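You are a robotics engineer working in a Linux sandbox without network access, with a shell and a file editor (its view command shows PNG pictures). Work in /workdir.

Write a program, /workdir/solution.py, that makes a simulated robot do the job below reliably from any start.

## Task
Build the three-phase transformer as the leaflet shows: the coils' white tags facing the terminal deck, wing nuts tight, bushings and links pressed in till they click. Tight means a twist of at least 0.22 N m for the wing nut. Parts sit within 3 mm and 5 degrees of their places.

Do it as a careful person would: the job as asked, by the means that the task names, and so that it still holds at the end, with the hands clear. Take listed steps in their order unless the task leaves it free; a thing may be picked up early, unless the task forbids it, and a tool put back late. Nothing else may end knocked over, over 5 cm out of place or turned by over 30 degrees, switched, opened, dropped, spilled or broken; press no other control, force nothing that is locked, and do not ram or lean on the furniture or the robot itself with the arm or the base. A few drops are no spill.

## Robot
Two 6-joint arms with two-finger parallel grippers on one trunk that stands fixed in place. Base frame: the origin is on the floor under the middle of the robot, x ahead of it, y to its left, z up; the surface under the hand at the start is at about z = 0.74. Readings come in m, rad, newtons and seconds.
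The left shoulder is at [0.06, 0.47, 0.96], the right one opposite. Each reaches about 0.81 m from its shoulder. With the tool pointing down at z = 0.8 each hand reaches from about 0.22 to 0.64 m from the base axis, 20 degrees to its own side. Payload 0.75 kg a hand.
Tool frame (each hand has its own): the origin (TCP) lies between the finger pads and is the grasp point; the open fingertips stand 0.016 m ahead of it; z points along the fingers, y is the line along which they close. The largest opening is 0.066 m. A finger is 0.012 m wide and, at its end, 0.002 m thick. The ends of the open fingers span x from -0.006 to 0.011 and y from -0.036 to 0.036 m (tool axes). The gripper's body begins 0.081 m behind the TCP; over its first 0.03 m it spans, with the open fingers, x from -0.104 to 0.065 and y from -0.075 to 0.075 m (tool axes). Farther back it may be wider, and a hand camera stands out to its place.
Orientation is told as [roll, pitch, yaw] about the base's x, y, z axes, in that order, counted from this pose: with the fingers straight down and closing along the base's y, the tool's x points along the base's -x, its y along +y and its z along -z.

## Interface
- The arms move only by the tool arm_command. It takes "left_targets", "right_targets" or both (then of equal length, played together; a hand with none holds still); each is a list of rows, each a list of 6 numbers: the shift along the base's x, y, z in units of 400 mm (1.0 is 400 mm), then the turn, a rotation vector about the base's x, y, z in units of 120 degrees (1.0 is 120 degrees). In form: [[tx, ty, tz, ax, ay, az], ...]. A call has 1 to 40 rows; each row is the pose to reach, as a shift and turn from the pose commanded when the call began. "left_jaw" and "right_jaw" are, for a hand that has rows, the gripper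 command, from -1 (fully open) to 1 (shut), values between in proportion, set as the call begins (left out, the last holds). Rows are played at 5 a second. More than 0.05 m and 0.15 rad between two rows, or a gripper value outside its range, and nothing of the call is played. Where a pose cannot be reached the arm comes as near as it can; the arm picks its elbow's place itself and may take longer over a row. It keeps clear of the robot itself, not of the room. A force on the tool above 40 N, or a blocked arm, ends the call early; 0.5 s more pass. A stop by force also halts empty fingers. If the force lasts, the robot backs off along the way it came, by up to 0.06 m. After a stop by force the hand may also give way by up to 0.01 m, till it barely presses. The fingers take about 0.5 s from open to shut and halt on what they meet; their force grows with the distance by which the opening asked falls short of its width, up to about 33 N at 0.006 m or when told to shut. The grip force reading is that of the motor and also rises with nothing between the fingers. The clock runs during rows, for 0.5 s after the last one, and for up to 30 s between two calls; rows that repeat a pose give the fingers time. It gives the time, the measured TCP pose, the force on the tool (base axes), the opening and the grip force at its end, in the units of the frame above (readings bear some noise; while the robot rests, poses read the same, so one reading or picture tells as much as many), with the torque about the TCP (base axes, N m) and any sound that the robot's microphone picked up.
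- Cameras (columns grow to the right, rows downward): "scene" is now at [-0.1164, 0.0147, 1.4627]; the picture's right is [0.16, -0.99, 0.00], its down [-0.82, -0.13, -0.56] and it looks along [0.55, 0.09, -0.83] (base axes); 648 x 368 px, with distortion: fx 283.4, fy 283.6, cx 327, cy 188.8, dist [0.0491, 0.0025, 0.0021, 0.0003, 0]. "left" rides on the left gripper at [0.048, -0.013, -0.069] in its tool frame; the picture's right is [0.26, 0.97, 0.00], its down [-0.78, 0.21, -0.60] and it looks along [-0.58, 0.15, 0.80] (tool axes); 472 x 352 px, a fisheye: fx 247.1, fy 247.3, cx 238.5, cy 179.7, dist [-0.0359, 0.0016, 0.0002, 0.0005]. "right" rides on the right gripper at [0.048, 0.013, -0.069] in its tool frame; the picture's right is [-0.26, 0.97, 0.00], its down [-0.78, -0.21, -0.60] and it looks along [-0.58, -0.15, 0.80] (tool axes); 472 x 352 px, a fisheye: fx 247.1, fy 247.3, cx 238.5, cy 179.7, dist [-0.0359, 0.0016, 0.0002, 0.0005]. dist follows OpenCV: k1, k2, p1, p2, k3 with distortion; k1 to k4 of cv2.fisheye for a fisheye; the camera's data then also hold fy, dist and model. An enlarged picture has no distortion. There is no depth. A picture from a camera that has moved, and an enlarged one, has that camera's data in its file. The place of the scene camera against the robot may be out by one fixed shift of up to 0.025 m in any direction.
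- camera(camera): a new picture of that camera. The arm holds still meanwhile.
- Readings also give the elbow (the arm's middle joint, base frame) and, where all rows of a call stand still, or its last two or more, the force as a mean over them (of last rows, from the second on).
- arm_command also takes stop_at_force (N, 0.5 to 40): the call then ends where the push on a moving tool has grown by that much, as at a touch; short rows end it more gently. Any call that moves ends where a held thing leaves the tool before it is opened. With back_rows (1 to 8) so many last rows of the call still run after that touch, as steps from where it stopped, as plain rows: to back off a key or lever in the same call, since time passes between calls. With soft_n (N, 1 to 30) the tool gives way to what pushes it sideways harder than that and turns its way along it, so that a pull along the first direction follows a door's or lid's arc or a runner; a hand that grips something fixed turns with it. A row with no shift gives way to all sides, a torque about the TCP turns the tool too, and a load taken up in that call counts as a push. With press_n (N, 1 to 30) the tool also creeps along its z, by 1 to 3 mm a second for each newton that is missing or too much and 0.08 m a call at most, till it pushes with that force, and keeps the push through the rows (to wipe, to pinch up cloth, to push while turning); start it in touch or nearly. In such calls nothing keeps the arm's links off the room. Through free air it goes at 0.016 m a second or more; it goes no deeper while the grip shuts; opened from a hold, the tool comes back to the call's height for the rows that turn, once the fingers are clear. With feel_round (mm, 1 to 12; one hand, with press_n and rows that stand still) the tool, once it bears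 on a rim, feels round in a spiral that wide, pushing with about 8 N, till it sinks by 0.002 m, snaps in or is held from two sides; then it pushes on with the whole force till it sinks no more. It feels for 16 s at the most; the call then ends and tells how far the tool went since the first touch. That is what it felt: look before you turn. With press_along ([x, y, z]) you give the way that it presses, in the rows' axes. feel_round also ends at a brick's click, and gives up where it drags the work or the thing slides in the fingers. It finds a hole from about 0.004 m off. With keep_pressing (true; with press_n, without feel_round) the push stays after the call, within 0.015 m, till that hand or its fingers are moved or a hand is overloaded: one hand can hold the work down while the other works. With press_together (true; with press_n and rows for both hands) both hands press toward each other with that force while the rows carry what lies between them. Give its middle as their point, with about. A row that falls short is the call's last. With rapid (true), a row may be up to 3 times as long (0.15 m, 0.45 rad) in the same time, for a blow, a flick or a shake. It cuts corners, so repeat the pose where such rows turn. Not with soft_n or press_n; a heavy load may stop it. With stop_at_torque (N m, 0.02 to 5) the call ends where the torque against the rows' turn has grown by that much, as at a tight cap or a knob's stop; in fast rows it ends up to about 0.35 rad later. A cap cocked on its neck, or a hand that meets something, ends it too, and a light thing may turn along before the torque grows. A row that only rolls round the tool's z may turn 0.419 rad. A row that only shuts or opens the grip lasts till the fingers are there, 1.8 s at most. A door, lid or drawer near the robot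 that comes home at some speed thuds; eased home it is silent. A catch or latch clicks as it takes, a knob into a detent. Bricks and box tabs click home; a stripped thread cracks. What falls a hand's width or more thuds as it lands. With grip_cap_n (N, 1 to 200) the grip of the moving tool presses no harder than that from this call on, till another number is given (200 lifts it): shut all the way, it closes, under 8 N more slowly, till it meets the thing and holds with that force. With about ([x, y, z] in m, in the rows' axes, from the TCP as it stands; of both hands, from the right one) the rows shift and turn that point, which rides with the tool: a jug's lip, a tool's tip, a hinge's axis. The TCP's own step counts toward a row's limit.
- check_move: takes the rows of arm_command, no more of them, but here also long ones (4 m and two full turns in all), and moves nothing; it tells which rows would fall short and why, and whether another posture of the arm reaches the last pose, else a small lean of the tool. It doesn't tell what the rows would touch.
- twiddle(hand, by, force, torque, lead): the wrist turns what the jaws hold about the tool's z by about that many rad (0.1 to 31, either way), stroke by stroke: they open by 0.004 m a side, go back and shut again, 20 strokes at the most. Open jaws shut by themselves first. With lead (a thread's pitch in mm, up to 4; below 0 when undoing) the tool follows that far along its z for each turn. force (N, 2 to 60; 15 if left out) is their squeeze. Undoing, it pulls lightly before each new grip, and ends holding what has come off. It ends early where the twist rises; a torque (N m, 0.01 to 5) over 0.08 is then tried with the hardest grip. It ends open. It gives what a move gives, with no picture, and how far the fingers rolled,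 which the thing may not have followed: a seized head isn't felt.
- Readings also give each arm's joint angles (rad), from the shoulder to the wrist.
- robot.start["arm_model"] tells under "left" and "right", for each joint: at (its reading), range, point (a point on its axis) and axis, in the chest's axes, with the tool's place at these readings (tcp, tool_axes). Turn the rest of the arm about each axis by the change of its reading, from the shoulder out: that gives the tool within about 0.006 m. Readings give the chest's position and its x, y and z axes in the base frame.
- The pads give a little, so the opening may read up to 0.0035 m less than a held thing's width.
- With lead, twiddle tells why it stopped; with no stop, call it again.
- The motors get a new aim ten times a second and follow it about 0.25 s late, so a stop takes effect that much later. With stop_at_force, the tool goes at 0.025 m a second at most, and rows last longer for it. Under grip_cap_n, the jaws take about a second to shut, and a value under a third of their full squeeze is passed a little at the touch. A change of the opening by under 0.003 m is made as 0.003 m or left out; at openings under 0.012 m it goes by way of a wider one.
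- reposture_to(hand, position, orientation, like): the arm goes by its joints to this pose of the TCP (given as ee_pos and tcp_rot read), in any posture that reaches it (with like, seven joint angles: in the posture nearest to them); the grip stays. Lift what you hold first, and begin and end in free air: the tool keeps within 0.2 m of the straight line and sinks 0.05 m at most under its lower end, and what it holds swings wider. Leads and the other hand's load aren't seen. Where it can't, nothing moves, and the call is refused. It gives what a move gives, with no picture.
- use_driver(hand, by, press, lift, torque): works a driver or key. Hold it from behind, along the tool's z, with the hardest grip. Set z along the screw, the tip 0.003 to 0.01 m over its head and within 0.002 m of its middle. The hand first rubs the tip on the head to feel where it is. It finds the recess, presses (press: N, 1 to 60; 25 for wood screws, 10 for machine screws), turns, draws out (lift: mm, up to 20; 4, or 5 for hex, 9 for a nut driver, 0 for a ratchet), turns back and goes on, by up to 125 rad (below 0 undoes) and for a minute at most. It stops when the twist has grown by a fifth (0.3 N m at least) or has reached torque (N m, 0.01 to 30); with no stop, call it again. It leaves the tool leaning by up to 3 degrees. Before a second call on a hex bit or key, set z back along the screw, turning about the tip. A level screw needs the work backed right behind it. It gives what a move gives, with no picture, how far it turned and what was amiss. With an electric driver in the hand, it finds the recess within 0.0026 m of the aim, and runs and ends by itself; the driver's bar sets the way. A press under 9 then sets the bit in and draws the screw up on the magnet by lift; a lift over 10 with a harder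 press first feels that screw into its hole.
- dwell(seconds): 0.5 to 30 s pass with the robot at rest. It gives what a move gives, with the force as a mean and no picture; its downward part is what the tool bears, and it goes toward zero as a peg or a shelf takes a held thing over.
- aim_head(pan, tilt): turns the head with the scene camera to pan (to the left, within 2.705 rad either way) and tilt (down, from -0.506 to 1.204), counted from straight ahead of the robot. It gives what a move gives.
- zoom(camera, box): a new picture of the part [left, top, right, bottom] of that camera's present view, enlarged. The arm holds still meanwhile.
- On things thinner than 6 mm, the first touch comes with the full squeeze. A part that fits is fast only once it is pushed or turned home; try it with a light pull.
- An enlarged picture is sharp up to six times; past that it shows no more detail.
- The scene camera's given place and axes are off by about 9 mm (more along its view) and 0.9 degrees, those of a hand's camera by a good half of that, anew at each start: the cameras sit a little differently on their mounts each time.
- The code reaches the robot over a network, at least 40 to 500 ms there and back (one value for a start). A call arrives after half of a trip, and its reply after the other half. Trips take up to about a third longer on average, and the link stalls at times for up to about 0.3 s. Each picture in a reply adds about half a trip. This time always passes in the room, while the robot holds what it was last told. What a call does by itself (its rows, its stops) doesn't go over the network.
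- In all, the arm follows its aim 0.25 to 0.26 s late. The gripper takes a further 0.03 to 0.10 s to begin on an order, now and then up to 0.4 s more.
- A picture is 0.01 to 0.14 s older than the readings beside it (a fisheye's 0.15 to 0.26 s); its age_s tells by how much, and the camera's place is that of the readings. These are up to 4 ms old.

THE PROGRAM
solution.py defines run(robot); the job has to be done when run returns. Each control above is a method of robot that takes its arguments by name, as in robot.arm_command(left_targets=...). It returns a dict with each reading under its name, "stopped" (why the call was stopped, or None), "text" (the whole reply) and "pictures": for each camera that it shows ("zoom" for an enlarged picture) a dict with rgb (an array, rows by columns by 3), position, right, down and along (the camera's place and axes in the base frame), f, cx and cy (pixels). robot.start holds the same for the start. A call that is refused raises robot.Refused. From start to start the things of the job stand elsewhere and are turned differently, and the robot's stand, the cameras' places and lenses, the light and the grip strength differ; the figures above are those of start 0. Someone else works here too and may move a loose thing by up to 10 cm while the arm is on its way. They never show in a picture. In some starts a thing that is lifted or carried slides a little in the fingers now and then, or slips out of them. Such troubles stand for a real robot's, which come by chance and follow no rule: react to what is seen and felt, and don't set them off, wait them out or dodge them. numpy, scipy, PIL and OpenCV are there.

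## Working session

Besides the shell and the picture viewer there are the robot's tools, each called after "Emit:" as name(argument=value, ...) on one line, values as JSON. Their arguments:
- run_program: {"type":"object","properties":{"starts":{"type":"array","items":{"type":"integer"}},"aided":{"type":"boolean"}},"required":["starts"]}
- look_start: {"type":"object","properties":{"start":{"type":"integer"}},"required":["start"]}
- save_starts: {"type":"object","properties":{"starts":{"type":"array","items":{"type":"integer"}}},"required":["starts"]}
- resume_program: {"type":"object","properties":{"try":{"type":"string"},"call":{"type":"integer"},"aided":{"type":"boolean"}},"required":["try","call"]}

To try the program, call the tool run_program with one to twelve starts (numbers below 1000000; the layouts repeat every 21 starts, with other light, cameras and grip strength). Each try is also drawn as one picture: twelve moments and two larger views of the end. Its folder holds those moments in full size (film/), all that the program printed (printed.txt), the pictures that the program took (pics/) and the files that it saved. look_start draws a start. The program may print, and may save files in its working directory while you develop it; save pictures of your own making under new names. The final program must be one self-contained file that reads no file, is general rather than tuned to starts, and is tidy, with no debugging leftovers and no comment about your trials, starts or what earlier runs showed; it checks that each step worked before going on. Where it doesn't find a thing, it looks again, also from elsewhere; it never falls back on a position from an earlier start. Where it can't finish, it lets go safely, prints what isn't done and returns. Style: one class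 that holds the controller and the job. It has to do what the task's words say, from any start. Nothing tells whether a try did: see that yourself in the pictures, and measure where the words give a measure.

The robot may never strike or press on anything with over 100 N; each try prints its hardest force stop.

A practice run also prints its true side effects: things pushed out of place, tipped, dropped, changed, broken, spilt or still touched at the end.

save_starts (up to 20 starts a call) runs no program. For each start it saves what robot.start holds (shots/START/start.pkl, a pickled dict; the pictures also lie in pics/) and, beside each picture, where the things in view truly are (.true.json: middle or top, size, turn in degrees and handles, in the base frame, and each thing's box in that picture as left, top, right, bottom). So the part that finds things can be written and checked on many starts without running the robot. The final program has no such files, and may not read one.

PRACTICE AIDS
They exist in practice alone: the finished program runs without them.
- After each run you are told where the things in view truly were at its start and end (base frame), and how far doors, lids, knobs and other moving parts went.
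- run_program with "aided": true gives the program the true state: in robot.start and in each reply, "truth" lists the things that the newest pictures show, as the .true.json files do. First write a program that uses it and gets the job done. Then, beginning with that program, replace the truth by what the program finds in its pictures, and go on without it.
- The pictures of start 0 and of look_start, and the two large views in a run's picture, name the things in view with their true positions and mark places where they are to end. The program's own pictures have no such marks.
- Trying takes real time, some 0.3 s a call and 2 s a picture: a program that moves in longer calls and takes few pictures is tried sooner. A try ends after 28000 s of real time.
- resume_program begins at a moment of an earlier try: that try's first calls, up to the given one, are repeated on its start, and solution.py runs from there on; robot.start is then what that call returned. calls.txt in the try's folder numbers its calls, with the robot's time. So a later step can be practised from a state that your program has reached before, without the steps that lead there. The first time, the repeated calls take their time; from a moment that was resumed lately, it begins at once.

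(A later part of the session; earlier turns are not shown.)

```bash
cd /workdir && wc -l src/*.py
```

```text
    42 src/consts.py
   337 src/control.py
   187 src/finding.py
   112 src/grips.py
   214 src/handling.py
    11 src/head.py
   130 src/job.py
   142 src/kin.py
   116 src/models.py
   183 src/mounting.py
   320 src/planning.py
   157 src/raking.py
   151 src/shapes.py
   108 src/survey.py
   188 src/vision.py
  2398 total
```

```bash
cd /workdir && cat src/raking.py
```

```text
    # ------------------------------------------------------------ raking parts out from behind the base

    def behind_base(self, part):
        x, y, _ = apply(inverse(self.base), middle_of(part))
        return 0.03 < x < 0.14 and abs(y) < 0.13

    def rake_room(self, arm, hold, tool, things):
        """How clear of these things the hand stays, with a bushing held at this pose for a rake."""
        cost, load = awkwardness(arm.hand, tool), np.vstack([apply(hold, skin_of("bushing", 0.004)), GULLET])
        if np.isinf(cost):
            return -np.inf
        return min(self.room(arm, solve_arm(arm.hand, tool), 0.024, things, 0.01, load)) - 0.001 * cost

    def wriggle(self, arm, hold, tool, things, spread, enough):
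        """Turn the tool a little about the rake's tip if that gives it more room; returns the room and the pose."""
        tip, q = apply(tool @ hold, RAKE_TIP), solve_arm(arm.hand, tool)
        room = self.rake_room(arm, hold, tool, things)
        for twist in self.random.normal(0, spread, (30, 3)) * self.random.uniform(0.4, 1.8, (30, 1)):
            turned = nudged(tool, np.r_[0, 0, 0, twist], tip)
            if room < enough and np.abs(solve_arm(arm.hand, turned) - q).max() < 7 * spread:
                other = self.rake_room(arm, hold, turned, things)
                room, tool = (other, turned) if other > room else (room, tool)
        return room, tool

    def rake_exit(self, arm, hold, tool, things):
        """Tool poses that raise the rake from here into free air; None if there is no such way."""
        tools = [tool]
        while len(tools) < 24:
            room, tool = self.wriggle(arm, hold, pose(0.007 * Z) @ tools[-1], things, 0.035, 0.008 if len(tools) > 4 else 0.002)
            tools.append(tool)
            if room < SNUG or room > 0.007 and len(tools) > 5:
                break
        return np.array(tools) if room > 0.002 else None

    @staticmethod
    def rake_spots(part, ahead):
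        """Groups of places for the rake's tip from which it takes the part along, each with its cost.

        The tip goes into a bore, deep enough not to topple the part; else beyond the part, or less well into a notch of it.
        """
        middle, points = middle_of(part), apply(part.where, skin_of(part.kind, 0.002))
        hooked, top = part.kind in WALLS and abs(part.where[2, 2]) > 0.9, points[:, 2].max()
        middle[2] = max(top - (0.024 if not hooked else 0.033 if part.kind == "inner" else 0.014), TABLE + 0.005)
        if hooked:
            return [(middle[None], 0.0)]
        spots = middle + np.array([aside * np.cross(Z, ahead) - beyond * ahead
                                   for aside, beyond in product(np.arange(-2, 3) * 0.003, np.arange(-3, 34) * 0.002)])
        now, later = (np.linalg.norm((at[:, None] - points)[..., :2], axis=-1).min(1) for at in (spots, spots + 0.012 * ahead))
        useful, squarely = (now > 0.004) & (later < 0.002), np.abs((spots - middle) @ np.cross(Z, ahead)) < 0.004
        beyond = (middle - spots) @ ahead > 0.012
        groups = [(spots[useful & beyond & squarely], 0.0), (spots[useful & ~beyond], 1.0)]
        return [group for group in groups if len(group[0])]

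    def rake_offers(self, arm, hold, spots, lean, things):
        """Some tool poses that have the rake's tip on one of the spots, leaning so far at most: room and pose of each."""
        yaw, tilt, roll = self.random.uniform((-np.pi, 0, -np.pi), (np.pi, lean, np.pi), (60000, 3)).T
        tips = self.random.choice(spots, len(yaw))
        tools = pose(tips, aimed(yaw, tilt) @ spin(2, roll)) @ pose(-RAKE_TIP) @ inverse(hold)
        offers = [(self.rake_room(arm, hold, tool, things), tool) for tool in tools[np.isfinite(awkwardness(arm.hand, tools))][:1200]]
        for spread, count in ((0.14, 24), (0.09, 18), (0.05, 12), (0.025, 10)):
            unlike = []
            for _, tool in sorted(offers, key=lambda offer: -offer[0]):
                if len(unlike) < count and all(np.abs(tool - other).max() > 0.1 + spread for other in unlike):
                    unlike.append(tool)
            offers = [self.wriggle(arm, hold, tool, things, spread, 0.003) for tool in unlike]
        return [offer for offer in offers if offer[0] > SNUG]

    def plan_rake(self, part, things, hands):
        """The best stroke that moves the part along behind the base, by any of these arms with these holds; or None."""
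        moves, middle = [], middle_of(part)
        lean = 0.05 if part.kind == "inner" and abs(part.where[2, 2]) > 0.9 else 1.0
        for (arm, hold), side in product(hands, (1, -1)):
            if side == SIDE[arm.hand] and side * middle[1] < -0.005:
                continue
            ahead = side * self.base[:3, 1]
            length = np.clip(0.17 + (self.base[:3, 3] - middle) @ ahead, 0.02, 0.16)
            shifts = pose(np.arange(0, length, 0.006)[:, None] * ahead)
            free = self.table_room(part, shifts @ part.where, things[len(self.fixtures) + 1:]) > 0.002
            rooms = [things + [(SHAPES[part.kind], shift @ part.where)] for shift in shifts]
            for extra, least, take in [(extra, *offer) for spots, extra in self.rake_spots(part, ahead)
                                       for offer in self.rake_offers(arm, hold, spots, lean, rooms[0])]:
                path = [take]
                while len(path) < len(shifts) and free[len(path)]:
                    room, tool = self.wriggle(arm, hold, shifts[1] @ path[-1], rooms[len(path)], 0.03, min(least + 0.001, 0.002))
                    if room < SNUG:
                        break
                    least, path = min(least, room), path + [tool]
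                stroke, before = shifts[len(path) - 1, :3, 3], middle - apply(take @ hold, RAKE_TIP)
                gain = abs(middle[1] + stroke[1]) - abs(middle[1])
                cost = 5.3 + extra - 15 * (gain - before @ ahead) - 200 * min(least, 0.002) + 0.3 * (hold[0, 2] < 0)
                if gain > 0.011 and all(cost < move.cost for move in moves):
                    entry, leaving = (self.rake_exit(arm, hold, path[i], rooms[i]) for i in (0, len(path) - 1))
                    if entry is not None and leaving is not None:
                        moves.append(SimpleNamespace(cost=cost, part=part, arm=arm, take=take, grip=None, width=0.024,
                                                     release=None, way="rake", hold=hold, stroke=stroke,
                                                     entry=entry[::-1], path=np.array(path), leaving=leaving))
        return moves[-1] if moves else None

    def fetch_rake(self, arm, hold):
        """Take a bushing into this hand so that it sits as the hold says; returns the move that would put it back."""
        others = np.abs(grips_of("bushing").tools @ hold - pose()).max((1, 2)) > 1e-6
        for _ in range(6):
            self.level_parts()
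            stop = self.station("bushing", pose((0.4, -0.25 * SIDE[arm.hand], 0.95), spin(0, np.pi)),
                                release=SimpleNamespace(cost=0.0))
            stop.costs += 20 * others
            stop.costs[[other is not arm for other in self.arms]] = np.inf
            stop.least = stop.costs.min(1)
            move = min(filter(None, (self.plan(part, [stop]) for part in self.loose("bushing"))),
                       key=lambda move: move.cost, default=None)
            require(move, "there is no bushing to rake with")
            self.make_room(move.arm)
            if move.release is None:
                self.carry_out(move)
            elif self.pick(move):
                move.end, move.put = move.part.where, move.part.where @ inverse(arm.grip)
                return move
        raise RuntimeError("no bushing could be taken to rake with")

    def rake(self, move):
        """Bring the rake down into the part or beyond it, draw it along and raise it again."""
        arm, part = move.arm, move.part
        top = apply(part.where, SHAPES[part.kind].corners)[:, 2].max()
        above = max(sum(apply(tool @ move.hold, RAKE_TIP)[2] > top + 0.003 for tool in move.entry), 1)
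        require(self.travel(arm, solve_arm(arm.hand, move.entry[0]), 0.008), "no way to the part")
        self.follow(arm, list(solve_arm(arm.hand, move.entry[:above])))
        if self.height(arm, move.entry[above - 1]) > 0.005:
            return self.hoist(arm, 0.03)
        found = self.sight_part(arm, part, 0.008)
        change = (middle_of(found) - middle_of(part)) * [1, 1, 0]
        shift = pose(change * (found.score > 0.5 and np.linalg.norm(change) < 0.008))
        self.settle(arm, shift @ move.entry[above - 1], 0.0012)
        for leg in [*move.entry[above:, None], *np.split(move.path, np.arange(1, len(move.path), 3))]:
            stopped = self.follow(arm, list(solve_arm(arm.hand, shift @ leg)))
            if stopped or arm.force[2] > 6 or np.linalg.norm((self.tool(arm) - shift @ leg[-1])[:3, 3]) > 0.016:
                return self.hoist(arm, 0.045)
        self.follow(arm, list(solve_arm(arm.hand, shift @ move.leaving)))

    def rake_out(self, move):
        """Draw a part out from behind the base with a bushing for a rake, and put the bushing back."""
        arm, kind, place = move.arm, move.part.kind, middle_of(move.part)
        part, back, stroke = move.part, self.fetch_rake(arm, move.hold), np.zeros(3)
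        for _ in range(8):
            self.forget(part)
            self.look_down(arm, place + stroke / 2, (0.07, 0.08 + abs(stroke[1]) / 2, 0.03))
            if self.missing(kind):
                self.survey()
            require(not self.missing(kind), "the part is not where it was thought to be")
            self.level_parts()
            part = min(self.loose(kind), key=lambda other: np.linalg.norm(middle_of(other) - place))
            require(self.sight_load(arm), "the rake does not sit right in the fingers")
            move = self.behind_base(part) and self.plan_rake(part, self.things(part), 2 * [(arm, arm.grip)])
            if not move:
                break
            self.rake(move)
            place, stroke = middle_of(part), move.stroke
        self.set_down(back)
```

```bash
cd /workdir && cat src/planning.py
```

```text
    # ------------------------------------------------------------ planning

    def open_seats(self, kinds=KIT):
        return [place for place in self.seats if place.kind in kinds and not any(p.seat is place for p in self.parts)]

    def station(self, kind, where, rise=LIFT, copies=None, release=None):
        """What every grip of each arm costs with such a part at this pose and raised by so much; reach alone, as yet."""
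        tools = where @ (KIT[kind].copies if copies is None else copies)[:, None] @ grips_of(kind).tools
        costs = np.array([awkwardness(hand, tools) + awkwardness(hand, pose(rise * Z) @ tools) for hand in SIDE]) / 2
        burdens = np.array([burden(arm, kind, tools) for arm in self.arms])
        costs += 0.3 * burdens if release or rise < HOVER else np.where(burdens < LIFTABLE, burdens, np.inf)
        costs = np.where(tools[..., 2, 2] < -0.2, costs + (release.cost if release else 0), np.inf)
        return SimpleNamespace(where=where, rise=rise, release=release, tools=tools, costs=costs, least=costs.min(1),
                               checked=set())

    def seat_stations(self, place):
        return [self.station(place.kind, pose(way.gap * Z) @ self.base @ way.where, place.rise + HOVER - way.gap,
                             place.copies, way) for way in place.releases]

    def threaded(self, part):
        """Whether the part is on its limb, stud or pin already, and turned about right."""
        if part.perch is None:
            return False
        error = inverse(self.base @ part.perch.where) @ part.where
        return error[2, 3] < part.perch.mouth - 0.002 and (part.kind not in COILS or error[0, 0] > 0.85)

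    def lift_for(self, part):
        """How far the part has to rise before it can be moved on."""
        if part.perch is None:
            return LIFT
        return max((self.base @ part.perch.where - part.where)[2, 3] + part.perch.rise, 0) + HOVER

    def crowding(self, arm, things, tool, width, rise=LIFT):
        """The cost of how near the hand comes to things as it closes in, lets go or lifts there."""
        least = 0.007
        stops = [(tool @ pose(-back * Z), min(width + 0.008, WIDEST)) for back in (0, 0.02, STAND_OFF)]
        stops += [(pose(height * Z) @ tool, width) for height in np.linspace(0, rise, int(rise / 0.025) + 2)[1:]]
        for stop, opening in stops:
            least, above = self.room(arm, solve_arm(arm.hand, stop), opening, things, least)
            if least < 0 or above < -0.0005 or np.isinf(awkwardness(arm.hand, stop, 0.05)):
                return np.inf
        return 2.5 * (1 - least / 0.007) ** 2

    def cheapest(self, part, ways):
        """The first move of the cheapest of these chains of stations, or None."""
        grips, things = grips_of(part.kind), self.things(part)
        extra = grips.costs + self.doubts[part.kind]
        while True:
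            legs = [[a.least + b.least + extra for a, b in zip(way, way[1:])] for way in ways]
            totals = [sum(leg.min() + RELAY_COST for leg in way) for way in legs]
            ways = [way for way, total in zip(ways, totals) if total < np.inf]
            if not ways:
                return None
            legs = [leg for leg, total in zip(legs, totals) if total < np.inf]
            best = int(np.argmin([total for total in totals if total < np.inf]))
            chosen, settled = [], True
            for i, leg in enumerate(legs[best]):
                side, grip = np.unravel_index(np.argmin(leg), leg.shape)
                for place in ways[best][i:i + 2]:
                    copy = np.argmin(place.costs[side, :, grip])
                    arm, tool, width = self.arms[side], place.tools[copy, grip], grips.widths[grip]
                    chosen.append((arm, tool, grip))
                    if (side, copy, grip) not in place.checked:
                        place.checked.add((side, copy, grip))
                        place.costs[side, copy, grip] += self.crowding(arm, things, tool, width, place.rise)
                        place.least[side, grip], settled = place.costs[side, :, grip].min(), False
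            if settled:
                (arm, take, grip), end = chosen[0], ways[best][1]
                return SimpleNamespace(cost=min(totals), part=part, arm=arm, take=take, put=chosen[1][1], grip=grip,
                                       width=grips.widths[grip], aside=0.0, end=end.where, release=end.release, stroke=None)

    def table_room(self, part, ends, things):
        """How far the part would lie from these things and from the table's edge, at each of many poses."""
        free = self.top.copy()
        for body, where in things:
            cv2.fillConvexPoly(free, cv2.convexHull(cells_of(apply(where, body.corners))[:, ::-1]), 0)
        cells = cells_of(skin_of(part.kind, 0.012) @ np.swapaxes(ends[..., :3, :3], -1, -2) + ends[..., None, :3, 3])
        return cv2.distanceTransform(free, cv2.DIST_L2, 3)[cells[..., 0], cells[..., 1]].min(-1) * CELL

    def landings(self, part, lie, yaws, effort=lambda ends: 0.0):
        """Some poses, unlike each other, in which the part has room to lie this way on the table, and their costs."""
        grid = np.array(list(product(np.arange(0.28, 0.57, 0.02), np.arange(-0.56, 0.57, 0.02), yaws)))
        centred = pose(-apply(lie, SHAPES[part.kind].middle) * [1, 1, 0]) @ grounded(part.kind, lie)
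        ends = pose(grid * [1, 1, 0], spin(2, grid[:, 2])) @ centred
        room = self.table_room(part, ends, self.things(part) + self.reserved)
        costs = 25 * np.maximum(0.07 - room, 0) + np.abs(grid[:, :2] - (0.4, 0)).sum(1) + effort(ends)
        costs[(room < 0.012) | (np.linalg.norm(grid[:, :2] - middle_of(part)[:2], axis=1) < 0.04)] = np.inf
        found = []
        while len(found) < min(6 * len(yaws), 72) and costs.min() < np.inf:
            best = np.argmin(costs)
            found.append((costs[best], ends[best]))
            apart = grid - grid[best]
            costs[(np.linalg.norm(apart[:, :2], axis=1) < 0.1) & (np.abs(wrap(apart[:, 2])) < 0.4)] = np.inf
        return found

    def plan(self, part, goals):
        """How to bring the part to one of these stations or, by way of the table, nearer; None if there is no way."""
        start = self.station(part.kind, part.where, 0.001 if self.threaded(part) else self.lift_for(part))
        direct = self.cheapest(part, [(start, goal) for goal in goals])
        if self.threaded(part) or direct and direct.cost < 2 * RELAY_COST:
            return direct
        relays, upended = [], part.kind in COILS and part.where[2, 2] < -0.5
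        for up in [-X] if upended else KIT[part.kind].ups:
            if upended or up[2] > 0.9 or ((part.where @ KIT[part.kind].copies)[:, 2, :3] @ up).max() > 0.9:
                yaws = np.arange(0, 2 * np.pi / (len(KIT[part.kind].copies) if up[2] > 0.9 else 1) - 0.01, np.pi / 6)
                relays += [self.station(part.kind, end) for _, end in self.landings(part, resting(part.kind, up, Z, 0.0), yaws)]
        if upended:
            return self.cheapest(part, list(product([start], relays)))
        return self.cheapest(part, [(start, goal) for goal in goals] + list(product([start], relays, goals)))

    def rough_offers(self, arm, part, by_wall):
        """Many tool poses of any slant that pinch the part, or a hollow part's wall: cost, pose and width of each."""
        top, count, tools = apply(part.where, SHAPES[part.kind].corners)[:, 2].max(), 40000, np.zeros((0, 4, 4))
        for _ in range(25):
            yaw, roll, tilt = self.random.uniform((-np.pi, -0.6, -1.3), (np.pi, 0.6, 1.3), (count, 3)).T
            axes = spin(2, yaw) @ spin(0, roll) @ spin(1, tilt) @ DOWN
            pads = middle_of(part) + self.random.uniform(-0.012, 0.012, (count, 3))
            pads += axes[:, :, 1] * self.random.choice((-1, 1), (count, 1)) * by_wall * WALLS.get(part.kind, 0)
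            pads[:, 2] = self.random.uniform(max(top - 0.02, TABLE + 0.003), top, count)
            drawn = pose(pads - axes @ (0.0025, 0, 0.01), axes)
            tools = np.concatenate([tools, drawn[np.isfinite(awkwardness(arm.hand, drawn))]])
            if len(tools) > 6000:
                break
        offers = []
        for batch in np.split(tools, np.arange(500, len(tools), 500)):
            batch, widths, costs = rough_pinches(batch, part, 0.014 if by_wall else 1)
            costs += (awkwardness(arm.hand, batch) + awkwardness(arm.hand, pose(LIFT * Z) @ batch)) / 2 + by_wall
            loads = burden(arm, part.kind, batch)
            costs += np.where(loads < (1 if part.kind == "yoke" else 2.5), 0.5 * loads, np.inf)
            offers += [offer for offer in zip(costs, batch, widths) if offer[0] < np.inf]
        return sorted(offers, key=lambda offer: offer[0])

    def rough_grip(self, part, things):
        """The best grip that can take the part from among these things, or None; closing may drag the part aside."""
        best, itself = SimpleNamespace(cost=np.inf), [(SHAPES[part.kind], part.where)]
        for by_wall, arm in product((False, True)[:1 + (part.kind in WALLS)], self.arms):
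            offers = self.rough_offers(arm, part, by_wall) if best.cost > 3 * by_wall else []
            for (cost, tool, width), aside in product(offers, ASIDES):
                cost, tool, span = cost + 60 * abs(aside), tool @ pose(aside * Y), width + 2 * abs(aside)
                if cost >= best.cost or span > 0.0595:
                    continue
                touch = -min(self.room(arm, solve_arm(arm.hand, tool), min(span + 0.008, WIDEST), itself, 0.001))
                if touch < (0.0035 if by_wall else 0.0005):
                    cost += 500 * max(touch, 0) + self.crowding(arm, things, tool, span)
                    if cost < best.cost:
                        best = SimpleNamespace(cost=cost, part=part, arm=arm, take=tool, grip=None, width=width,
                                               aside=aside, release=None, stroke=None)
        return best if best.cost < np.inf else None

    def choose_spot(self, move, lie):
        """Complete a move that ends on the table, with the part lying this way; None if there is no room.

        Where the shoulder cannot raise the part, the move is kept short and left to the other joints.
        """
        part, arm, things = move.part, move.arm, self.things(move.part)
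        hold = inverse(part.where) @ move.take @ pose(-move.aside * Y)
        shoulder = solve_arm(arm.hand, move.take)[1] if burden(arm, part.kind, move.take) >= 1 else -np.inf

        def effort(ends):
            puts = ends @ hold
            costs = (awkwardness(arm.hand, puts) + awkwardness(arm.hand, pose(LIFT * Z) @ puts)) / 2
            costs += burden(arm, part.kind, puts) + 10 * np.abs(ends - part.where)[:, 1, 3] * np.isfinite(shoulder)
            return np.where(solve_arm(arm.hand, puts)[:, 1] > shoulder, costs, np.inf)

        goals = np.min([goal.least for goal in self.seat_stations(self.open_seats([part.kind])[0])], 0)
        offers, least = [], np.inf
        for cost, end in self.landings(part, lie, np.arange(24) * np.pi / 12, effort):
            onward = self.station(part.kind, end).least
            offers.append((cost + min((onward + goals).min(), 2 * RELAY_COST + onward.min(), 4 * RELAY_COST), end))
        for cost, end in sorted(offers, key=lambda offer: offer[0]):
            if cost < least:
                cost += self.crowding(arm, things, pose(0.001 * Z) @ end @ hold, move.width)
                if cost < least:
                    least, move.end, move.put = cost, end, end @ hold
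        return move if least < np.inf else None

    def pressing_offers(self, arm, part):
        """Many tool poses that set both fingertips on the part's flat top: cost, pose and opening of each."""
        body, middle, count = SHAPES[part.kind], middle_of(part), 60000
        corners = apply(part.where, body.corners)
        spots = self.random.uniform(corners.min(0), corners.max(0), (count, 3))
        spots[:, 2] = corners[:, 2].max()
        yaw, tilt, openings = self.random.uniform((-np.pi, -1.2, 0.004), (np.pi, 1.2, 0.045), (count, 3)).T
        axes = aimed(yaw, tilt)
        edges = np.where(tilt[:, None] > 0, (0.0075, 0, 0.016), (-0.0025, 0, 0.016))
        tools = pose(spots + 0.002 * Z - np.einsum("nij,nj->ni", axes, edges), axes)
        costs = awkwardness(arm.hand, tools) + 40 * np.linalg.norm((spots - middle)[:, :2], axis=1) - 15 * openings
        costs += 8 * np.maximum(np.abs(tilt) - 0.7, 0) + 2
        good, margin = np.nonzero(np.isfinite(costs))[0], 0.007 if part.kind == "yoke" else 0.003
        for side, probe in product((-0.5, 0.5), (X, -X, Y, -Y)):
            tips = spots[good] + side * openings[good, None] * axes[good, :, 1] + margin * probe - 0.0015 * Z
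            good = good[hidden(middle + 5 * Z, tips, body, part.where, 0.0)]
        return zip(costs[good], tools[good], openings[good])

    @staticmethod
    def hooking_offers(arm, part):
        """Tool poses that put the fingertips into an upright coil: cost, pose and opening of each; an inner one may topple."""
        if part.kind not in COILS + ("inner",) or abs(part.where[2, 2]) < 0.9:
            return []
        hooks, turns = hooks_of(part.kind), np.arange(72) * np.pi / 36
        tools = pose(middle_of(part) - SHAPES[part.kind].middle[2] * Z, spin(2, turns))[:, None] @ hooks.tools
        costs = awkwardness(arm.hand, tools) + hooks.costs + 3 * (part.kind == "inner")
        return zip(costs.ravel(), tools.reshape(-1, 4, 4), np.tile(hooks.widths, len(turns)))

    def towing_offers(self, arm, part):
        """Tool poses that grip a coil in any way, or the yoke anywhere along its length: cost, pose and width of each."""
        if part.kind != "yoke" or abs(part.where[2, 2]) < 0.9:
            return self.rough_offers(arm, part, False) if part.kind in COILS + ("inner",) else []
        grips, along = grips_of("yoke"), np.arange(-6, 7) * 0.012
        tools = (resting("yoke", Z, middle_of(part), heading_of(part.where))
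                 @ pose(np.outer(along, X))[:, None] @ grips.tools)
        costs = awkwardness(arm.hand, tools) + 12 * np.abs(along)[:, None] + 3 * np.maximum(0.6 + tools[..., 2, 2], 0)
        return zip(costs.ravel(), tools.reshape(-1, 4, 4), np.tile(grips.widths, len(along)))

    def remoteness(self, part, things):
        """For shifts of the part on a centimetre grid: how much sliding is then left before it lies handy."""
        shifts = np.stack(np.meshgrid(SLIDE_GRID, SLIDE_GRID, [0.0], indexing="ij"), -1)[:, :, 0]
        fixed, room = (self.table_room(part, pose(shifts) @ part.where, these) for these in (things, self.things(part)))
        reach = np.min([np.linalg.norm((middle_of(part) + shifts - SHOULDER[hand])[..., :2], axis=-1) for hand in SIDE], 0)
        toll = np.where(fixed > 0, np.where(room > 0.004, 0.01, 0.025), 1.0)
        left = 6 * np.maximum(reach - (0.47 if part.kind == "yoke" else 0.55), 0) + 4 * np.maximum(0.03 - room, 0) + toll
        for _ in SLIDE_GRID:
            left = np.minimum(left, cv2.erode(left, cv2.getStructuringElement(cv2.MORPH_CROSS, (3, 3))) + toll)
        return left

    def plan_slide(self, part, things):
        """The best way to slide the part between these things toward a handier place, or None."""
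        strokes = spin(2, np.arange(24) * np.pi / 12)[:, None, :, 0] * np.arange(16)[:, None] * 0.01
        room = self.table_room(part, pose(strokes) @ part.where, things)
        cells = ((strokes[..., :2] - SLIDE_GRID[0]) / 0.01).round().astype(int)
        left = self.remoteness(part, self.standing(part))[cells[..., 0], cells[..., 1]]
        moves, itself = [], [(SHAPES[part.kind], part.where)]
        for way, source in (("tow", self.towing_offers), ("hook", self.hooking_offers), ("press", self.pressing_offers)):
            offers = sorted(((*offer, arm) for arm in self.arms for offer in source(arm, part) if offer[0] < np.inf),
                            key=lambda offer: offer[0])
            enough = len(moves) + 12
            for cost, tool, opening, arm in offers[:600]:
                wide = opening + 0.008 * (way == "tow")
                cost += self.crowding(arm, things, tool, max(wide - 0.008, 0))
                if np.isinf(cost) or self.room(arm, solve_arm(arm.hand, tool), wide, itself, 0.001)[0] < 0:
                    continue
                fine = (room >= min(room[0, 0], 0.006)) & np.isfinite(awkwardness(arm.hand, pose(strokes) @ tool))
                fine[:, 9:] &= way != "press"
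                while True:
                    gains = (left[0, 0] - left) * np.logical_and.accumulate(fine, 1)
                    heading, last = np.unravel_index(np.argmax(gains), gains.shape)
                    clear = [self.room(arm, q, wide, things, 0.002)[0] > 0
                             for q in solve_arm(arm.hand, pose(strokes[heading, 1:last + 1]) @ tool)]
                    if all(clear):
                        break
                    fine[heading, 1 + clear.index(False)] = False
                moves.append(SimpleNamespace(cost=cost + 3.5 - 12 * gains.max(), gain=gains.max(), part=part, arm=arm,
                                             take=tool, grip=None, width=opening, release=None, way=way,
                                             stroke=strokes[heading, last]))
                if len(moves) == enough:
                    break
        return min((move for move in moves if move.gain > 0.015), key=lambda move: move.cost, default=None)

    def standing(self, part):
        """The things that are not to be moved out of this part's way."""
        movable = [p.where for p in self.loose() if p.kind != "rest" and p.perch is None]
        return [thing for thing in self.things(part) if not any(thing[1] is where for where in movable)]

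    def free_up(self, part, things):
        """The best move that lifts or slides the part from among these things to a roomier place, or None."""
        lift = self.rough_grip(part, things)
        lies = [part.where]
        if part.kind == "yoke" and abs(part.where[2, 2]) < 0.7:
            lies = [part.where @ pose(rotation=spin(0, angle)) for angle in (0.9, -0.9)]
        lift = lift and next(filter(None, (self.choose_spot(lift, lie) for lie in lies)), None)
        heavy = lift and (abs(part.where[2, 2]) > 0.9 if part.kind == "yoke"
                          else burden(lift.arm, part.kind, lift.take) > LIFTABLE)
        if part.perch or lift and lift.cost < 3 and not heavy:
            return lift
        if heavy:
            lift.cost += 1
        slid = self.plan_slide(part, things)
        move = slid if slid and (not lift or slid.cost < lift.cost or heavy) else lift
        if (not move or move.cost > 3.5) and self.behind_base(part) and any(p is not part for p in self.loose("bushing")):
            return self.plan_rake(part, things, list(product(self.arms, RAKE_HOLDS))) or move
        return move

    def plan_shift(self, part, depth=2):
        """A move that takes the part to a roomy place, or else one that clears a part out of its way; or None."""
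        move = self.free_up(part, self.things(part))
        wanted = None if move and move.cost < 3.5 or depth == 0 else self.free_up(part, self.standing(part))
        if not wanted or move and move.cost < wanted.cost + 0.7:
            return move
        shifts = [pose()] if wanted.stroke is None else pose(np.linspace(0, wanted.stroke, 12))
        others = [p for p in self.loose() if p is not part and p.kind != "rest" and p.perch is None]
        for shift, other in product(shifts, others):
            thing, tools = [(SHAPES[other.kind], other.where)], shift @ wanted.take @ pose(np.outer((0, -STAND_OFF), Z))
            if (any(self.room(wanted.arm, q, wanted.width + 0.008, thing, 0.004)[0] < 0.003
                    for q in solve_arm(wanted.arm.hand, tools))
                    or wanted.stroke is not None and self.table_room(part, shift @ part.where, thing) < 0.008):
                self.reserved = [(SHAPES[part.kind], ahead @ part.where) for ahead in shifts]
                clearing, self.reserved = self.plan_shift(other, depth - 1), []
                return clearing or move
        return move

    def level_parts(self):
        for part in self.loose():
            part.where = part.where if part.perch else settled(part.kind, part.where)

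    def next_move(self, place):
        """The best move toward filling this seat, or None."""
        self.level_parts()
        parts = self.perched(place) or self.loose(place.kind)
        moves = [move for move in (self.plan(part, self.seat_stations(place)) for part in parts) if move]
        moves = moves or [move for move in (self.plan_shift(part) for part in parts if not self.threaded(part)) if move]
        return min(moves, key=lambda move: move.cost, default=None)

    def hemmed_in(self, part):
        """Whether the parts that go onto the base before this one would make it hard to take."""
        order = [place.kind for place in self.seats]
        coming = [(SHAPES[place.kind], self.base @ place.where) for place in self.seats[:order.index(part.kind)]]
        if np.linalg.norm(middle_of(part) - self.base[:3, 3]) > 0.2:
            return False
        later = self.rough_grip(part, self.fixtures + [(BASE, self.base)] + coming)
        return later is None or later.cost > 3
```

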